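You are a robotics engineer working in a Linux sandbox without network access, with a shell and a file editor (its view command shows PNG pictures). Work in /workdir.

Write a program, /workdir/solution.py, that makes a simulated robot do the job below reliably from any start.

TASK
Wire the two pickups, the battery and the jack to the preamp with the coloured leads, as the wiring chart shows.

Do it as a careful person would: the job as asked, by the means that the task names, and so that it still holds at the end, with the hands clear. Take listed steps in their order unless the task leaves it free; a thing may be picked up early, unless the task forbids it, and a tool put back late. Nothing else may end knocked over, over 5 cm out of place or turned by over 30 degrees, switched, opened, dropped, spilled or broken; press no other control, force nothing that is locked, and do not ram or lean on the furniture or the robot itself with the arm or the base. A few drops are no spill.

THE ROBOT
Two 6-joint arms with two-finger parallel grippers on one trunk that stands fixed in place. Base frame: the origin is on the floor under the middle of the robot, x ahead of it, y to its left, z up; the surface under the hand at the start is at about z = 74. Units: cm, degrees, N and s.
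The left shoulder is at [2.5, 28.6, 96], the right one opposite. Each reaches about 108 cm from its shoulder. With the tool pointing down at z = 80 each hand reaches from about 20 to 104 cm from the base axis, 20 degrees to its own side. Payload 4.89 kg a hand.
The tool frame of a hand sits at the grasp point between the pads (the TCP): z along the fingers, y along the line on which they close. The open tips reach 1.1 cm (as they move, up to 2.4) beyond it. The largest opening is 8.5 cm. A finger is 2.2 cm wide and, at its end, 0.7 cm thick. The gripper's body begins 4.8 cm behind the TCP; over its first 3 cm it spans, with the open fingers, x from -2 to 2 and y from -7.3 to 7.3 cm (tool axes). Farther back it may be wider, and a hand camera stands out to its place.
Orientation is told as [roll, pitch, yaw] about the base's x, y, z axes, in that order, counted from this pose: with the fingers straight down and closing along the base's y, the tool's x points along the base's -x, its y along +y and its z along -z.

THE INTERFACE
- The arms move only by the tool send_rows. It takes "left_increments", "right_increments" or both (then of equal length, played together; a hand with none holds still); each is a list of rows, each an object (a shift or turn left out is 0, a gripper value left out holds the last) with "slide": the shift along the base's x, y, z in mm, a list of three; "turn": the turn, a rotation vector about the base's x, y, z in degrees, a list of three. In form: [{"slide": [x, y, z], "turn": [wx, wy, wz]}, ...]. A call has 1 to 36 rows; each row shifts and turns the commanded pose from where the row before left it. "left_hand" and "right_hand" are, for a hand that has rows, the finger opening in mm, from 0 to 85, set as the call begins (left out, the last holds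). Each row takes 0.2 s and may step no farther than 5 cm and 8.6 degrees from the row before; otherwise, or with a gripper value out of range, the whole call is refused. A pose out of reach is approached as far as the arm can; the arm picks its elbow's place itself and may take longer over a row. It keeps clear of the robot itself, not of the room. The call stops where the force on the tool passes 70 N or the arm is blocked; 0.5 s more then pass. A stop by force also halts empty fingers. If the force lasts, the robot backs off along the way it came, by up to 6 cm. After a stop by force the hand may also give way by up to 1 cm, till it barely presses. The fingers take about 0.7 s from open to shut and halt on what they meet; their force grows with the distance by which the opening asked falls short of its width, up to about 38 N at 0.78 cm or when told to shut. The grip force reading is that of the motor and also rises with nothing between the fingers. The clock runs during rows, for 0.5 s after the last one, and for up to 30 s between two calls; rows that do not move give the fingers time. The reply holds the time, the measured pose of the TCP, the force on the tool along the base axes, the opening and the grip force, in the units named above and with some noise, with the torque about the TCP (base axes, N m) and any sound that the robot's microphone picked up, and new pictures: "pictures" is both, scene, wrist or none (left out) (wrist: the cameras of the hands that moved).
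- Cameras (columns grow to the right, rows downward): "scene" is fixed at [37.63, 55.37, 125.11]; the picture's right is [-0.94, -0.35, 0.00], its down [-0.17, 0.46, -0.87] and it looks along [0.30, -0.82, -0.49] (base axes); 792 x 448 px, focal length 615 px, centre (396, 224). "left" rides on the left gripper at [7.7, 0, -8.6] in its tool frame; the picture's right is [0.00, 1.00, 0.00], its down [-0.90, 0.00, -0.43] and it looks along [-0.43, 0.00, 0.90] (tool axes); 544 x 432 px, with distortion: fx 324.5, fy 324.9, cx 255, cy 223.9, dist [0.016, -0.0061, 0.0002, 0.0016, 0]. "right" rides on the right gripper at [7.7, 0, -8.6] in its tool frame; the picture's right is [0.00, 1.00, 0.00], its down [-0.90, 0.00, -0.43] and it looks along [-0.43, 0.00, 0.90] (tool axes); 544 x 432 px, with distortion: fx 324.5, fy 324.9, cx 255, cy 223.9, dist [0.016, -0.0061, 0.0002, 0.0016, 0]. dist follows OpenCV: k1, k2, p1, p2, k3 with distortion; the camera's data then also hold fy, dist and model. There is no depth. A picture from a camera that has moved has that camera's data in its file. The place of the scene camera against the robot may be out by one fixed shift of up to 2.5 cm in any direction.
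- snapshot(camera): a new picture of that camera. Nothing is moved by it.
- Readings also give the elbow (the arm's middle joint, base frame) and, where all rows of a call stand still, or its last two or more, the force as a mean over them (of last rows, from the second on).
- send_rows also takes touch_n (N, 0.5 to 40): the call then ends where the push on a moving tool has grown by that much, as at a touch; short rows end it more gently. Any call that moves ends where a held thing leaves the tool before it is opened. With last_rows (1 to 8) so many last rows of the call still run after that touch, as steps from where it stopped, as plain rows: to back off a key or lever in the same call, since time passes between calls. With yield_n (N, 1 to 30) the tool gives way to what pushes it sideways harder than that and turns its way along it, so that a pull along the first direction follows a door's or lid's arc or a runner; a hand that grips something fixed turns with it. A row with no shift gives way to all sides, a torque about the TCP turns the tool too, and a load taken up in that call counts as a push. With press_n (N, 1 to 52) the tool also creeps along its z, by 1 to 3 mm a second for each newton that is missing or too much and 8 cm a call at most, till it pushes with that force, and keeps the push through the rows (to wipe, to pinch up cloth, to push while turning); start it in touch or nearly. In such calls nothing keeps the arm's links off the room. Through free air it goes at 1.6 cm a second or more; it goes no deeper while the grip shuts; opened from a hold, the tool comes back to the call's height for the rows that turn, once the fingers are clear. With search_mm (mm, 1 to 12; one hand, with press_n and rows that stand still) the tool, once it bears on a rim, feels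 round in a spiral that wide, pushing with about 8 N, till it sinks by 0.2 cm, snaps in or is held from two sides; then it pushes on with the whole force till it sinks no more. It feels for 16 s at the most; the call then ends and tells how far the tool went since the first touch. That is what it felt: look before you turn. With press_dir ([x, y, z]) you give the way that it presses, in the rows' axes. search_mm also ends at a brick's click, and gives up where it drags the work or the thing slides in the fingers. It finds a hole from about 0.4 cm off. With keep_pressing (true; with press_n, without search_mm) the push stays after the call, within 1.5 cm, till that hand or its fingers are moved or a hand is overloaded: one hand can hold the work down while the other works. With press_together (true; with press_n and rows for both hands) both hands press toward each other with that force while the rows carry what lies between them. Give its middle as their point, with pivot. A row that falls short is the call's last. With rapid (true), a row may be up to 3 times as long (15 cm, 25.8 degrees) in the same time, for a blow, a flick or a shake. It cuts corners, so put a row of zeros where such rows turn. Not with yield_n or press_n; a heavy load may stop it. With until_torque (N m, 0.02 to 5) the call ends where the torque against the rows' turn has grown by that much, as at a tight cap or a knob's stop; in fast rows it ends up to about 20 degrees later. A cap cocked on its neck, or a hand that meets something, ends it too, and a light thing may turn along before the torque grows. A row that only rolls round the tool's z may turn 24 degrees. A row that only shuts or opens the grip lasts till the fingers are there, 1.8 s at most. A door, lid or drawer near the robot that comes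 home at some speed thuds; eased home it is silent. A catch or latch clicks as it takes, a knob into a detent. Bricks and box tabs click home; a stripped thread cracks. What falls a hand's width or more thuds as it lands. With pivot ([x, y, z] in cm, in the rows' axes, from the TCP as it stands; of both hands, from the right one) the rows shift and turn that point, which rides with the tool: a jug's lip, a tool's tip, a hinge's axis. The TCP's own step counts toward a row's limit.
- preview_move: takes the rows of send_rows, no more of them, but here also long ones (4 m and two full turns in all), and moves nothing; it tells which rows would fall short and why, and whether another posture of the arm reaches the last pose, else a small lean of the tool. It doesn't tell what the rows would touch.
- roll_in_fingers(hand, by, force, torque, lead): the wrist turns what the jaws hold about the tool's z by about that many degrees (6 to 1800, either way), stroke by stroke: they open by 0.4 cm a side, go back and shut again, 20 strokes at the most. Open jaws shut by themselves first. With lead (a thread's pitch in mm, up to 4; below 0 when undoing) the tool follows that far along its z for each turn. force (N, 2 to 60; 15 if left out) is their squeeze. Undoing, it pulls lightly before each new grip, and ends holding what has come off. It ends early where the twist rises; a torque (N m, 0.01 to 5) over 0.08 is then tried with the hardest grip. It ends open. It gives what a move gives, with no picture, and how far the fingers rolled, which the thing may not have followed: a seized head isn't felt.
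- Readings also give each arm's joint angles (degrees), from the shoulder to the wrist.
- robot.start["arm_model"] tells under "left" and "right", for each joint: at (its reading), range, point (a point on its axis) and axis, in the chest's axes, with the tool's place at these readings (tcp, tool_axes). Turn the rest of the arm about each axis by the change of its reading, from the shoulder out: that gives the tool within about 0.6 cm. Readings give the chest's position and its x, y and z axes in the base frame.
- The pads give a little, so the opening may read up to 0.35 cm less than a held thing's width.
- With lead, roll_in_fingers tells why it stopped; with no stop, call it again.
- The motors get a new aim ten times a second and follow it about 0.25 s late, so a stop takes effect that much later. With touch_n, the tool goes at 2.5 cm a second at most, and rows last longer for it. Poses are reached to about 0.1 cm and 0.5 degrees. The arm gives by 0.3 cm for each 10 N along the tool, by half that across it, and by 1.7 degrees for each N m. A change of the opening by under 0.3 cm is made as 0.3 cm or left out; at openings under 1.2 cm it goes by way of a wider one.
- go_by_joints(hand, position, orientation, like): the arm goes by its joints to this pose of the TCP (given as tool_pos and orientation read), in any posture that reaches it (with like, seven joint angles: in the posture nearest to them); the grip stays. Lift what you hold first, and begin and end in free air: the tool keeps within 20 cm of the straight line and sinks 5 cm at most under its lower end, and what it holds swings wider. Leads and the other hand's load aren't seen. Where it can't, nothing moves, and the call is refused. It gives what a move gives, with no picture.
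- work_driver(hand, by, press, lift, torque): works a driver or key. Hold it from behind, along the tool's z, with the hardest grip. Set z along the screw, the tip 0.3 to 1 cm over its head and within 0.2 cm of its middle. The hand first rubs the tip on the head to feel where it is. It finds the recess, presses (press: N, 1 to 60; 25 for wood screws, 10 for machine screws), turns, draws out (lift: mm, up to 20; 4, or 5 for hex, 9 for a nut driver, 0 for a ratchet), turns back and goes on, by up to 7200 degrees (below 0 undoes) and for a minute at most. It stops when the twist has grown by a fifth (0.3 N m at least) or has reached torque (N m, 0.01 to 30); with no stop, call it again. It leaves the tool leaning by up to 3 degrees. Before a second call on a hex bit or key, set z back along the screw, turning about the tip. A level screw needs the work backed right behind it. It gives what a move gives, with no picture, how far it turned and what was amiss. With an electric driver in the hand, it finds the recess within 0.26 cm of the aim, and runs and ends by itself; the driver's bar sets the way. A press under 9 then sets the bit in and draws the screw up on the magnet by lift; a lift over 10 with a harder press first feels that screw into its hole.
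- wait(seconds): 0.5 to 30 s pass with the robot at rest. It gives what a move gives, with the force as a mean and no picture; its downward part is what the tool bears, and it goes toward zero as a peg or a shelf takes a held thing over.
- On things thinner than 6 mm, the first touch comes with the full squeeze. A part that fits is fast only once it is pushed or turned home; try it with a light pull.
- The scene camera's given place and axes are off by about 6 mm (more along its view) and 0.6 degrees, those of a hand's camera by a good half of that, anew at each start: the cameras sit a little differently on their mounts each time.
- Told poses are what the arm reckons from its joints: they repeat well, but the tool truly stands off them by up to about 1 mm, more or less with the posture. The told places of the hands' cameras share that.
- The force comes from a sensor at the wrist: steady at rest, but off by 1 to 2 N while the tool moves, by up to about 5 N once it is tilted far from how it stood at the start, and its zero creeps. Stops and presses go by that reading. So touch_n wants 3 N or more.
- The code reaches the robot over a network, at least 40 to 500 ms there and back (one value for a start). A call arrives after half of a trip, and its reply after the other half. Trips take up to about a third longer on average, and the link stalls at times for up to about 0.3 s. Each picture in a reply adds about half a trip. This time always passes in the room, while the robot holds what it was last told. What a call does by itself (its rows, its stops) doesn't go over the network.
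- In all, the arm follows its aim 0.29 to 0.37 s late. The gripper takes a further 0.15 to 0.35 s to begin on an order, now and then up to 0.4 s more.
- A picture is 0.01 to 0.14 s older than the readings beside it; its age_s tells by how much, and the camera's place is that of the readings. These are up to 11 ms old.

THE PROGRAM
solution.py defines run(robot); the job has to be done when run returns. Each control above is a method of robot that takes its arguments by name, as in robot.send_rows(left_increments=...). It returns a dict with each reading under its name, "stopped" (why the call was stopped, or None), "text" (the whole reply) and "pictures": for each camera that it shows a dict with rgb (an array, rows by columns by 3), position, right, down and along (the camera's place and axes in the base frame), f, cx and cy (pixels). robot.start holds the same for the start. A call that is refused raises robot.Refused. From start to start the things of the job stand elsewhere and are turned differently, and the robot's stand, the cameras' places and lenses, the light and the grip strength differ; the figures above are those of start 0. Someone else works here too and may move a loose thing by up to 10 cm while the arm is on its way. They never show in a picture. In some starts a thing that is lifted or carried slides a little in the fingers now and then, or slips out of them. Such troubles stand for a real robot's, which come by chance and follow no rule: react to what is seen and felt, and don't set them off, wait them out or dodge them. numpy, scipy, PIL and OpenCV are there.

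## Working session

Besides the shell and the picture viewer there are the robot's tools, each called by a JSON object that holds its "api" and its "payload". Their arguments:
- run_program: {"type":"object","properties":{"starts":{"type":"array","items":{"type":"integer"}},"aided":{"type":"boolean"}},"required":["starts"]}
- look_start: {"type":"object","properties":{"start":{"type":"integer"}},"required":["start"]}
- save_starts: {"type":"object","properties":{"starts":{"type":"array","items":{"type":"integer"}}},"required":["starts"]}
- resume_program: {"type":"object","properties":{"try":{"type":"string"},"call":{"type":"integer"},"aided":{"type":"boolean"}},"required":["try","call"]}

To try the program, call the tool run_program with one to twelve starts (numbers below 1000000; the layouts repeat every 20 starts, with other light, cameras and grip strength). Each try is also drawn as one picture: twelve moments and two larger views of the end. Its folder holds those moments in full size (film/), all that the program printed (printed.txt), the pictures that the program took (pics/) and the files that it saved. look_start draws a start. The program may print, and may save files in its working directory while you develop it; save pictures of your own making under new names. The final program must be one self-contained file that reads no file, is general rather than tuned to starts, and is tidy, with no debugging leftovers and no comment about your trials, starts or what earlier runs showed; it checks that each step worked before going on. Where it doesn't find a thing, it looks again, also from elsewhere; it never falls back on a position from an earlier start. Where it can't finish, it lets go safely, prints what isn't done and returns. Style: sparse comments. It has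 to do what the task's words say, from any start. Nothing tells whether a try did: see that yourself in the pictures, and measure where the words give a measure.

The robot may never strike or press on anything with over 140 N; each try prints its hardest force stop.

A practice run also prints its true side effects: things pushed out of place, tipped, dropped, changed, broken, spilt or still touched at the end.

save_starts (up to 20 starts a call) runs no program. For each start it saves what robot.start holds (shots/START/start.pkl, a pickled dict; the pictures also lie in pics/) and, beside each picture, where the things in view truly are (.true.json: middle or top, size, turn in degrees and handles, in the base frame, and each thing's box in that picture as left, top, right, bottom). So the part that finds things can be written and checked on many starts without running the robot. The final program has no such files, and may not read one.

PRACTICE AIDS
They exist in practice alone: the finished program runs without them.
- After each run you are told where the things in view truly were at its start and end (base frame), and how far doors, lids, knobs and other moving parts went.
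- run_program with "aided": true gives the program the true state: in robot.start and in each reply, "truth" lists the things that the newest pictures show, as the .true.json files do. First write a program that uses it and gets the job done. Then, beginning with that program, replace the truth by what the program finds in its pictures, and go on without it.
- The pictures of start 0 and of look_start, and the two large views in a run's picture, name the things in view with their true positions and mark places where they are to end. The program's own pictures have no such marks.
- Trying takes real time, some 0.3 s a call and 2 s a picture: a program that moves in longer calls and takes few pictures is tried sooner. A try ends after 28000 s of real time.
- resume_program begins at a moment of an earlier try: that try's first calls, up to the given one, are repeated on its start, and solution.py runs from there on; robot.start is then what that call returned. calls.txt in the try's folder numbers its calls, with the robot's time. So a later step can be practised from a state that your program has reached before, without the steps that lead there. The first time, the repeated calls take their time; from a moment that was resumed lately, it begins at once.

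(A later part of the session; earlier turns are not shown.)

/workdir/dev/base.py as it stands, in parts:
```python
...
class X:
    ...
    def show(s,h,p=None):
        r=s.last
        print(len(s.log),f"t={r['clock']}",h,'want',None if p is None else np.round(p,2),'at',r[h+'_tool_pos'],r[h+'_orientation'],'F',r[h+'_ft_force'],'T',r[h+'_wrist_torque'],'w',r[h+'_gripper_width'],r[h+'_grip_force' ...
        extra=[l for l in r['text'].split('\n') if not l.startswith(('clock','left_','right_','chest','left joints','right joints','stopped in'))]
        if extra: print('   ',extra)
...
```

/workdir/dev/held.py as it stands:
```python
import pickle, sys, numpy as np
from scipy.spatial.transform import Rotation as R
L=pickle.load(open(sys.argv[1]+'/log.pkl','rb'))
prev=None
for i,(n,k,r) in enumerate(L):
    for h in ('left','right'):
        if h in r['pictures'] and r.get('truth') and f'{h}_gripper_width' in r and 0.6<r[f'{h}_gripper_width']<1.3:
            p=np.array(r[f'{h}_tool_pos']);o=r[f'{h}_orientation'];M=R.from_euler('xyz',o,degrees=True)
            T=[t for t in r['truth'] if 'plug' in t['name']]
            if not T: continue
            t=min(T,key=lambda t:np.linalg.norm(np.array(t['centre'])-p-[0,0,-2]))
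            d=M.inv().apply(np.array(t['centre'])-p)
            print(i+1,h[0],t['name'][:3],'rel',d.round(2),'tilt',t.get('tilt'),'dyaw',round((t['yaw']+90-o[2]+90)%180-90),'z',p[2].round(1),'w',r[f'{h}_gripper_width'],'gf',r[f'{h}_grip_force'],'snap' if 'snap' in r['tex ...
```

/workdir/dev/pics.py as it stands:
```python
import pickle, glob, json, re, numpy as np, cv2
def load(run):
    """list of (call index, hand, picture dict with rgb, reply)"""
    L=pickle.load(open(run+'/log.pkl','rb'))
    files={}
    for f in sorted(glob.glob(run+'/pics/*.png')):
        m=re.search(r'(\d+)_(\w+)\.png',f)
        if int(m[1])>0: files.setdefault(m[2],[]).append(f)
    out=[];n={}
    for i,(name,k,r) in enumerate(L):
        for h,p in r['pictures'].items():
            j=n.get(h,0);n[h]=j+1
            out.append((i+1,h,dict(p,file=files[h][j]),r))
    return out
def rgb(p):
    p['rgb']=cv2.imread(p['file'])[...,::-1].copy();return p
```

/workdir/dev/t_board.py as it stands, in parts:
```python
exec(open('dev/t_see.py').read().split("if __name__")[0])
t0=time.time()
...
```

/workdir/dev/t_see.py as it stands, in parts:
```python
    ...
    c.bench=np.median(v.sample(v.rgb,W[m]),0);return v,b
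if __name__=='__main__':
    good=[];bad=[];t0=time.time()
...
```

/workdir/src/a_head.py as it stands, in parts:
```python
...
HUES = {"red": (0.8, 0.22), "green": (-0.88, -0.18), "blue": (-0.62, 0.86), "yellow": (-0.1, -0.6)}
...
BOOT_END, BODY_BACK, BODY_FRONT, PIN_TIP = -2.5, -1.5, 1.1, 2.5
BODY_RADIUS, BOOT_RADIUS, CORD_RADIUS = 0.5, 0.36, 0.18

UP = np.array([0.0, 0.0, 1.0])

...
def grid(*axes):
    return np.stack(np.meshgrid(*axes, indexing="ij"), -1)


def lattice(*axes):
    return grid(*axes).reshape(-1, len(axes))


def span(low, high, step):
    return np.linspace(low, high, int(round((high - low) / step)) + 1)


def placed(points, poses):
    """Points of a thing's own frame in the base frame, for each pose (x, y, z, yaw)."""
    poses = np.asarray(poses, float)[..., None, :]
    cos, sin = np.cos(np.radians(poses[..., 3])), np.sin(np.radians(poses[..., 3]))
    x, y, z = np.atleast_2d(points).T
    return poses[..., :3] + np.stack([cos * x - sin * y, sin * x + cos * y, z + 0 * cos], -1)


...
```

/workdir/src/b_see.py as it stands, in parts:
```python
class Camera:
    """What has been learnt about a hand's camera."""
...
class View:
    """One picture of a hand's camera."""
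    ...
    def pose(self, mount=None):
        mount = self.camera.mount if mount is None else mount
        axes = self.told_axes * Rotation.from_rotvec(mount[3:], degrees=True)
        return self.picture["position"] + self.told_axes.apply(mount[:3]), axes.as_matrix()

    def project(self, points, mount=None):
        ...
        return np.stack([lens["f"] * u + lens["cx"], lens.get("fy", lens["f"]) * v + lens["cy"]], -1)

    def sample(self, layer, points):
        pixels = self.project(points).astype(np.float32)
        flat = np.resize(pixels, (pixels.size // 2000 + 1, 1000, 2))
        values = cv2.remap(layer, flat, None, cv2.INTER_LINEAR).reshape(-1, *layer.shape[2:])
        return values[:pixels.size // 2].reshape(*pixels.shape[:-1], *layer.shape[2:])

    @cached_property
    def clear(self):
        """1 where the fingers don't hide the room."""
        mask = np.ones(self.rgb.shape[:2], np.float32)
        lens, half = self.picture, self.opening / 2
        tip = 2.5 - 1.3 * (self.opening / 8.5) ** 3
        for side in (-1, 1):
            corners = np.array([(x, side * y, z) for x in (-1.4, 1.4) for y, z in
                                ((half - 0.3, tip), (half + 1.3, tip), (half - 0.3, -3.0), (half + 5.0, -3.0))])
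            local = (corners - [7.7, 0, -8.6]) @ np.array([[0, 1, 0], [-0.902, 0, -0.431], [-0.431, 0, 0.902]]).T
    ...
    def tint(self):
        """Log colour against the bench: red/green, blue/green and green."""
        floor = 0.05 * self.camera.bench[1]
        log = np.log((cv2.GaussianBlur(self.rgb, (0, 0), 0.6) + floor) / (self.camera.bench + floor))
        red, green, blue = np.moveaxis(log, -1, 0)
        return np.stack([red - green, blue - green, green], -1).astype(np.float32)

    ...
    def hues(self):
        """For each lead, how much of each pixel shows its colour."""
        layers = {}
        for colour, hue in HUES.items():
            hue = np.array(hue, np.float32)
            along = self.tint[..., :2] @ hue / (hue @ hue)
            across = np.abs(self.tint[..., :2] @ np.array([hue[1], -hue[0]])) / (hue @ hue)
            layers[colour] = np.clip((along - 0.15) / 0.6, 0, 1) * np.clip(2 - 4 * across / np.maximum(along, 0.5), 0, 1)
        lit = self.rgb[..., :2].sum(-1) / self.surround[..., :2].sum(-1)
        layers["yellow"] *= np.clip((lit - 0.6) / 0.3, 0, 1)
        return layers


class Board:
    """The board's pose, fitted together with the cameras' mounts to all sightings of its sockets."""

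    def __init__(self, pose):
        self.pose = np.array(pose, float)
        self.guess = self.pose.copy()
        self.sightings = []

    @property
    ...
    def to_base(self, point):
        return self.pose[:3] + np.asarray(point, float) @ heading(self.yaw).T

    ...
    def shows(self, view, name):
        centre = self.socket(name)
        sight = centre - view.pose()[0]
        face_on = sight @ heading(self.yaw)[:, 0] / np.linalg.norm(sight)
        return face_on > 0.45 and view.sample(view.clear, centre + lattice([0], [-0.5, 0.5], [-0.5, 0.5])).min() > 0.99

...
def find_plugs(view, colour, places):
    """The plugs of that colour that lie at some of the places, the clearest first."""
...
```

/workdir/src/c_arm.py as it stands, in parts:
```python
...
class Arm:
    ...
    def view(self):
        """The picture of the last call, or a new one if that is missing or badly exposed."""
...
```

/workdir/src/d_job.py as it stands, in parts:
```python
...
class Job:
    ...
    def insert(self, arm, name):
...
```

View /workdir/tmp/m.png

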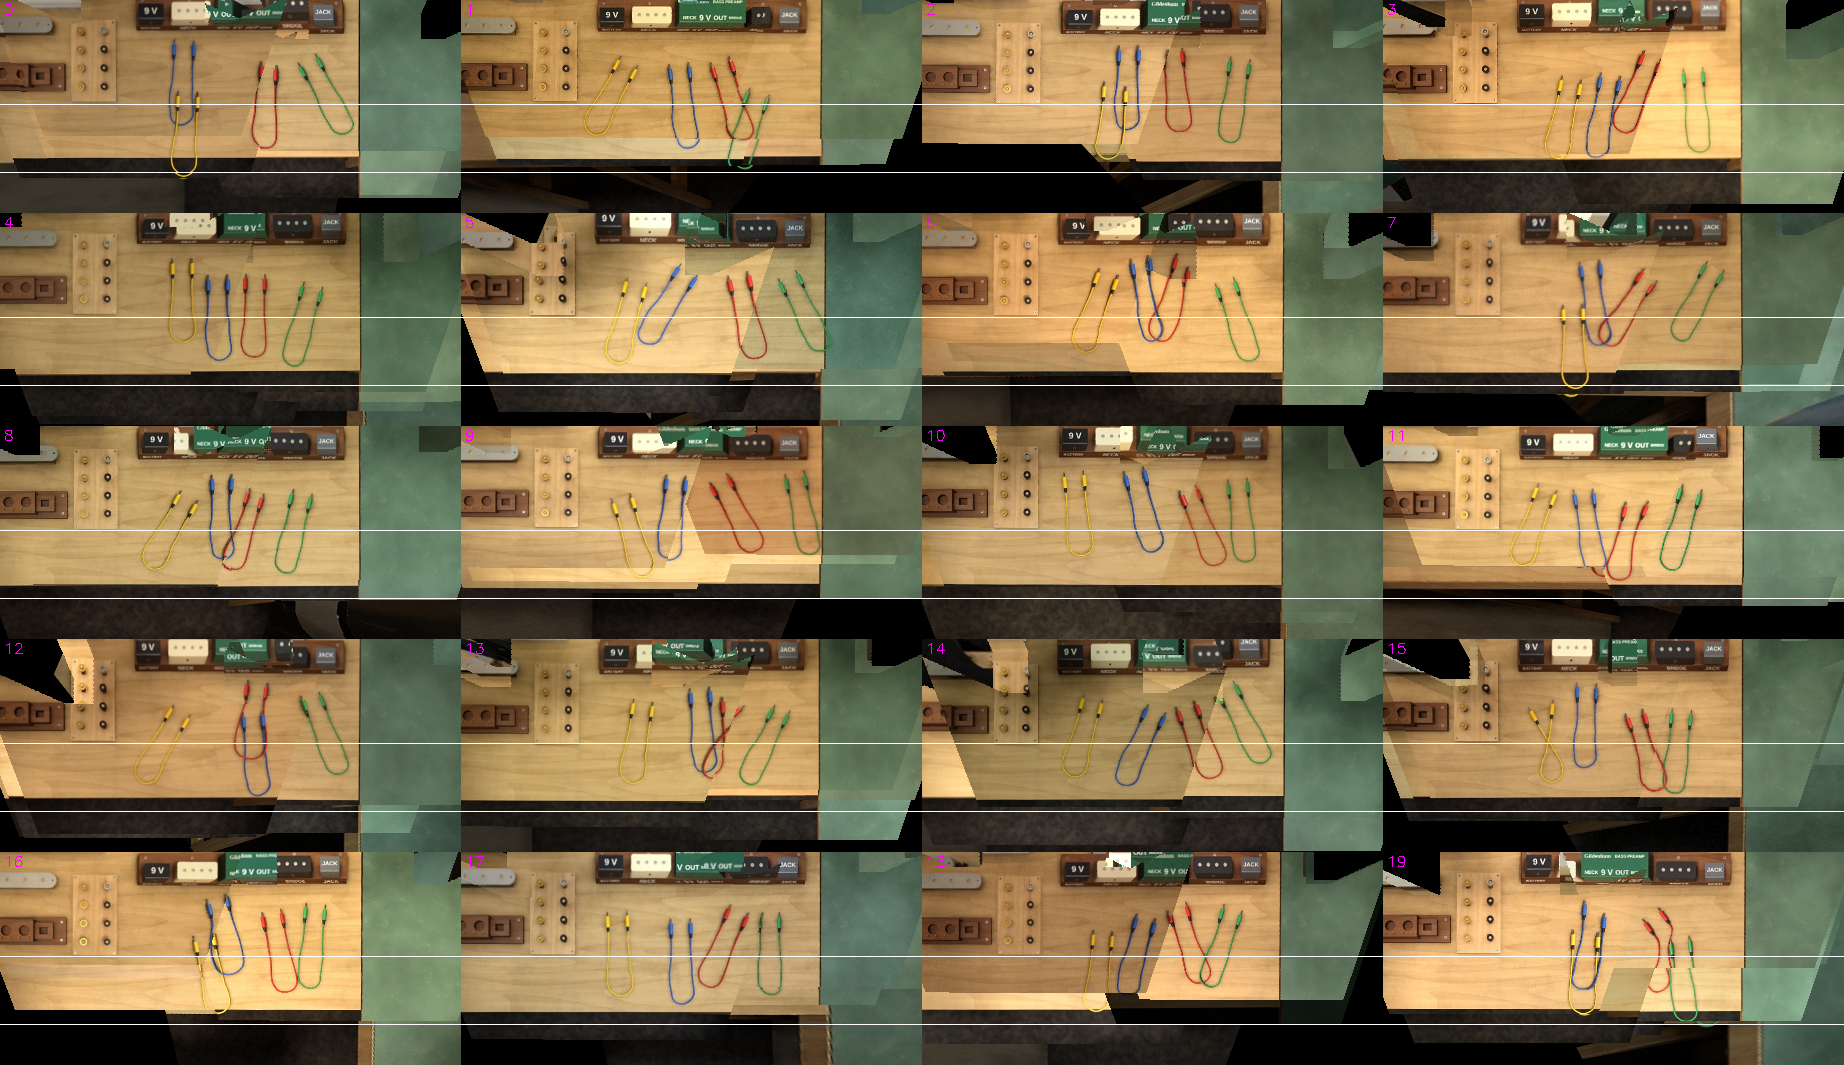

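```bash
cd /workdir
python3 - <<'E'
import re
s=open('/workdir/src/b_see.py').read()
s=s.replace('''    @cached_property
    def clear(self):''','''    def on_level(self, point, height):
        """The place at that height which the picture shows in line with the point."""
        origin, _ = self.pose()
        return origin + (point - origin) * (height - origin[2]) / (point[2] - origin[2])

    @cached_property
    def clear(self):''')
s=s.replace('''        return layers

''','''        return layers

    @cached_property
    def clutter(self):
        """1 where something other than the bare bench shows."""
        return np.clip((np.linalg.norm(self.tint[..., :2], axis=-1) - 0.16) / 0.2, 0, 1)

    def foreign(self, colour):
        return np.max([layer for other, layer in self.hues.items() if other != colour], 0)

''')
s+='''

def trace_cord(view, colour, pose):
    """Poses along the cord that leaves the plug at that pose, each heading back toward it, and how well they show."""
    turns = span(-28, 28, 7)
    paths = np.array([[[*placed([BOOT_END, 0, 0], pose)[0], pose[3]]]])
    scores = np.zeros(1)
    for _ in range(round(CORD_LENGTH / CORD_STEP)):
        poses = np.repeat(paths[:, -1], len(turns), 0)
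        bends = np.tile(turns, len(paths))
        poses[:, 3] += bends
        points = placed(lattice([-0.5 * CORD_STEP, -CORD_STEP], [0], [0]), poses)
        poses[:, :3] = points[:, 1]
        scores = np.repeat(scores, len(turns)) + view.sample(view.hues[colour], points).mean(-1) - (bends / 70) ** 2
        order = np.argsort(-scores)
        _, first = np.unique(np.round(poses[order] / [0.2, 0.2, 1, 10]), axis=0, return_index=True)
        kept = order[np.sort(first)[:150]]
        paths, scores = np.concatenate([paths[kept // len(turns)], poses[kept, None]], 1), scores[kept]
    return paths[0]


def cord_score(view, colour, poses):
    def mean(aside):
        return view.sample(view.hues[colour], placed(lattice(span(-1.1, 1.1, 0.275), aside, [0]), poses)).mean(-1)

    return mean([-0.12, 0, 0.12]) - 0.5 * mean([-0.35, 0.35])


def crowding(views, colour, pose):
    """How much lies in the way of fingers that come down round the pose: 0 to 1."""
    along = span(-1.2, 1.2, 0.3)
    space = placed(lattice(along, span(-1.6, 1.6, 0.2), span(0, 3.2, 0.4)), pose)
    soles = placed(lattice(along, [-1.6, -1.35, -1.1, 1.1, 1.35, 1.6], [0]), pose)
    found = []
    for points, layer in ((space, lambda view: view.foreign(colour)), (soles, lambda view: view.clutter)):
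        seen = np.array([view.sample(view.clear, points) > 0.99 for view in views])
        taken = np.where(seen, [view.sample(layer(view), points) for view in views], 1).min(0) * seen.any(0)
        found.append(np.sort(taken)[-3:].mean())
    return max(found)


def plug_shifts(view, colour, pose):
    """How far ahead of their places at that pose the picture shows the two ends of a plug's body, and how much of it."""
    def hue(along, height):
        return view.sample(view.hues[colour], placed(grid(along, [-0.15, 0, 0.15], [height]).reshape(-1, 3), pose)).reshape(-1, 3).mean(-1)

    shifts = span(-1.5, 1.5, 0.03)
    step = np.r_[np.ones(12), 0, -np.ones(12)]
    back = shifts[np.convolve(hue(BODY_BACK + shifts, BOOT_RADIUS), step, "same")[12:-12].argmax() + 12]
    front = shifts[np.convolve(hue(BODY_FRONT + shifts, BODY_RADIUS), step, "same")[12:-12].argmin() + 12]
    return back, front, hue(span(BODY_BACK + back + 0.3, max(BODY_FRONT + front - 0.3, 0), 0.1), BODY_RADIUS).mean()
'''
open('/workdir/src/b_see.py','w').write(s)
s=open('/workdir/src/a_head.py').read()
s=s.replace("BODY_RADIUS, BOOT_RADIUS, CORD_RADIUS = 0.5, 0.36, 0.18\n","BODY_RADIUS, BOOT_RADIUS, CORD_RADIUS = 0.5, 0.36, 0.18\nCORD_LENGTH, CORD_STEP = 33.0, 0.75\n")
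open('/workdir/src/a_head.py','w').write(s)
E
cat > dev/t_hand.py <<'E'
import sys; sys.path.insert(0,'/workdir/dev')
from pics import *
exec(open('dev/t_see.py').read().split("if __name__")[0])
def cams(run):
    C={}
    for l in open(run+'/printed.txt'):
        m=re.search(r'calib (\w+) \d+ (\[.*?\]) (\[.*?\])',l)
        if m: C.setdefault(m[1],Camera()).mount=np.array(eval(m[3])); pose=eval(m[2])
    P=load(run)
    for h in C:
        v=View(rgb([q for q in P if q[1]==h][0][2]),C[h]);C[h].bench=np.median(v.sample(v.rgb,lattice(span(56,68,1),span(-12,25,1),[74])),0)
    return C,Board(pose),P
if __name__=='__main__':
  for run in sys.argv[1:]:
    C,b,P=cams(run)
    for i,h,p,r in P:
        if r.get('truth') and f'{h}_gripper_width' in r and 0.6<r[f'{h}_gripper_width']<1.3 and 'snap' not in r['text']:
            tp=np.array(r[f'{h}_tool_pos']);o=r[f'{h}_orientation'];M=Rotation.from_euler('xyz',o,degrees=True)
            t=min([t for t in r['truth'] if 'plug' in t['name']],key=lambda t:np.linalg.norm(np.array(t['centre'])-tp-[0,0,-2]))
            d=M.inv().apply(np.array(t['centre'])-tp)-[.4,0,-2.0]
            v=View(rgb(p),C[h],1.0);c=t['name'].split()[0]
            print(i,h[0],c[:3],'true d',d[[0,2]].round(2),'proj %.2f'%(d[0]+.77*d[2]),'tilt',t['tilt'],'->',np.round(plug_shifts(v,c,np.r_[tp+M.apply([.4,0,-2.0]),o[2]]),2))
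E
python3 dev/t_hand.py runs/010_start3 runs/010_start9 runs/010_start10 | awk 'NR%2==0' 
```

```text
22 l blu true d [-0.02 -0.15] proj -0.14 tilt 90 -> [-0.15 -0.15  1.  ]
35 r blu true d [-0.07 -0.09] proj -0.14 tilt 90 -> [-0.18 -0.18  0.98]
37 r blu true d [-0.01 -0.12] proj -0.11 tilt 90 -> [-0.21 -0.15  1.  ]
50 l gre true d [0.05 0.04] proj 0.08 tilt 90 -> [-0.06 -0.03  1.  ]
62 l gre true d [-0.   -0.14] proj -0.11 tilt 90 -> [-0.12 -0.12  0.99]
64 l gre true d [ 0.05 -0.05] proj 0.01 tilt 93 -> [-0.06  0.06  1.  ]
76 l red true d [-0.13 -0.32] proj -0.38 tilt 90 -> [-0.39 -0.48  1.  ]
84 l red true d [0.04 0.01] proj 0.05 tilt 90 -> [-0.03  0.    1.  ]
96 l red true d [-0.09 -0.  ] proj -0.09 tilt 99 -> [-0.21  0.03  0.29]
98 l red true d [-0.09  0.07] proj -0.04 tilt 99 -> [-0.24  0.    0.53]
117 r yel true d [ 0.03 -0.04] proj -0.00 tilt 90 -> [-0.12 -0.09  0.95]
132 r yel true d [-0.67 -0.26] proj -0.87 tilt 94 -> [-0.96 -0.99  0.37]
134 r yel true d [-0.65 -0.23] proj -0.83 tilt 94 -> [-0.87 -0.78  0.61]
137 r yel true d [-0.68 -0.26] proj -0.88 tilt 90 -> [-0.78 -0.81  0.55]
148 r yel true d [-0.22  0.22] proj -0.05 tilt 92 -> [-0.09  0.12  0.61]
150 r yel true d [-0.2   0.29] proj 0.02 tilt 92 -> [-0.06  0.09  0.5 ]
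153 r yel true d [-0.25  0.74] proj 0.32 tilt 98 -> [0.09 0.6  0.56]
164 r yel true d [-0.53  0.25] proj -0.34 tilt 93 -> [-0.45 -0.27  0.66]
171 r yel true d [-0.29 -0.17] proj -0.42 tilt 91 -> [-0.45 -0.42  0.86]
173 r yel true d [-0.29 -0.17] proj -0.42 tilt 91 -> [-0.48 -0.54  0.76]
176 r yel true d [-0.49  0.47] proj -0.13 tilt 87 -> [-0.09 -0.06  0.95]
187 r yel true d [-0.31 -0.1 ] proj -0.39 tilt 90 -> [-0.39 -0.39  0.93]
189 r yel true d [-0.26 -0.13] proj -0.36 tilt 90 -> [-0.36 -0.48  0.88]
22 l blu true d [ 0.02 -0.07] proj -0.03 tilt 90 -> [-0.15 -0.12  1.  ]
34 l blu true d [0.05 0.07] proj 0.10 tilt 90 -> [-0.06  0.    1.  ]
36 l blu true d [0.04 0.02] proj 0.06 tilt 90 -> [-0.03  0.06  1.  ]
48 l gre true d [ 0.01 -0.04] proj -0.02 tilt 90 -> [-0.06 -0.09  1.  ]
60 l gre true d [-0.05  0.07] proj 0.01 tilt 90 -> [-0.09  0.    0.89]
62 l gre true d [-0.01  0.1 ] proj 0.06 tilt 90 -> [-0.09 -0.03  1.  ]
74 l red true d [0.13 0.05] proj 0.17 tilt 90 -> [ 0.   -0.03  1.  ]
94 l red true d [0.02 0.07] proj 0.07 tilt 90 -> [1.05 0.06 0.49]
96 l red true d [0.04 0.07] proj 0.10 tilt 79 -> [ 0.3  -0.06  0.25]
111 l red true d [ 0.12 -0.03] proj 0.10 tilt 90 -> [0.03 0.09 1.  ]
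126 l red true d [-0.76  0.71] proj -0.22 tilt 63 -> [ 0.36 -0.69  0.99]
128 l red true d [-0.73  0.77] proj -0.14 tilt 63 -> [ 0.45 -0.57  1.  ]
131 l red true d [-0.77  0.74] proj -0.20 tilt 53 -> [ 0.54 -0.6   1.  ]
150 l yel true d [-0.04  0.05] proj -0.00 tilt 90 -> [-0.06 -0.09  0.92]
152 l yel true d [-0.    0.09] proj 0.07 tilt 90 -> [-0.06 -0.09  0.81]
164 l yel true d [-0.    0.07] proj 0.05 tilt 90 -> [-0.06 -0.03  1.  ]
22 r blu true d [ 0.1  -0.23] proj -0.08 tilt 90 -> [-0.18 -0.15  1.  ]
24 r blu true d [ 0.06 -0.29] proj -0.16 tilt 90 -> [-0.21 -0.15  1.  ]
36 r blu true d [ 0.05 -0.07] proj -0.01 tilt 90 -> [-0.15 -0.12  1.  ]
48 r gre true d [-0.07 -0.16] proj -0.19 tilt 90 -> [-0.24 -0.27  1.  ]
50 r gre true d [-0.01 -0.21] proj -0.17 tilt 90 -> [-0.24 -0.24  1.  ]
61 l gre true d [-0.02 -0.02] proj -0.03 tilt 90 -> [0.03 0.   1.  ]
74 r gre true d [-0.11 -0.08] proj -0.17 tilt 90 -> [-0.15 -0.15  1.  ]
76 r gre true d [-0.03 -0.1 ] proj -0.11 tilt 90 -> [-0.15 -0.18  1.  ]
87 l gre true d [-0.08 -0.13] proj -0.18 tilt 90 -> [-0.21 -0.18  0.75]
99 l red true d [-0.04 -0.08] proj -0.10 tilt 90 -> [-0.06 -0.06  1.  ]
101 l red true d [-0.05 -0.03] proj -0.08 tilt 90 -> [-0.09  0.    1.  ]
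113 l red true d [-0.02 -0.12] proj -0.12 tilt 90 -> [-0.09 -0.06  0.2 ]
128 l red true d [-1.    0.66] proj -0.49 tilt 59 -> [ 0.33 -0.87  1.  ]
130 l red true d [-1.05  0.6 ] proj -0.59 tilt 61 -> [ 0.3  -0.78  1.  ]
133 l red true d [-1.05  0.66] proj -0.54 tilt 51 -> [ 0.45 -0.72  1.  ]
144 l red true d [-0.06  0.  ] proj -0.06 tilt 95 -> [-0.12  0.06  1.  ]
146 l red true d [-0.07  0.  ] proj -0.07 tilt 95 -> [-0.15  0.06  1.  ]
```

```bash
cd /workdir && cat > dev/t_trace.py <<'E'
exec(open('dev/t_hand.py').read().split("if __name__=='__main__':\n  for run")[0])
ims=[];t0=time.time()
for run,calls in (('010_start4',[43,57,83,123,147]),('010_start3',[70,91,127,159]),('010_start9',[81,121,158])):
    C,b,P=cams('runs/'+run)
    for c in calls:
        _,h,p,r=[q for q in P if q[0]>=c and q[3][q[1]+'_tool_pos'][2]>100][0];v=View(rgb(p),C[h]);im=p['rgb'][...,::-1].copy()
        places=b.to_base(lattice(span(-34,-.7,.3),span(-40,36,.3),[.5]))
        for col in HUES:
            for pl in find_plugs(v,col,places)[:2]:
                T=trace_cord(v,col,pl.pose-[0,0,.25,0]);px=v.project(T[:,:3])
                for q in px[::2]: cv2.circle(im,tuple(q.round().astype(int).tolist()),1,(255,255,255),-1)
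                q=v.project(pl.pose[:3]).astype(int).tolist();cv2.putText(im,'%.2f'%pl.score,tuple(q),0,.4,(255,0,255))
        ims.append(im[:320])
print(time.time()-t0)
cv2.imwrite('tmp/m.png',np.vstack([np.hstack(ims[k:k+3]) for k in range(0,12,3)]))
E
python3 dev/t_trace.py
```

```text
5.960870742797852
```

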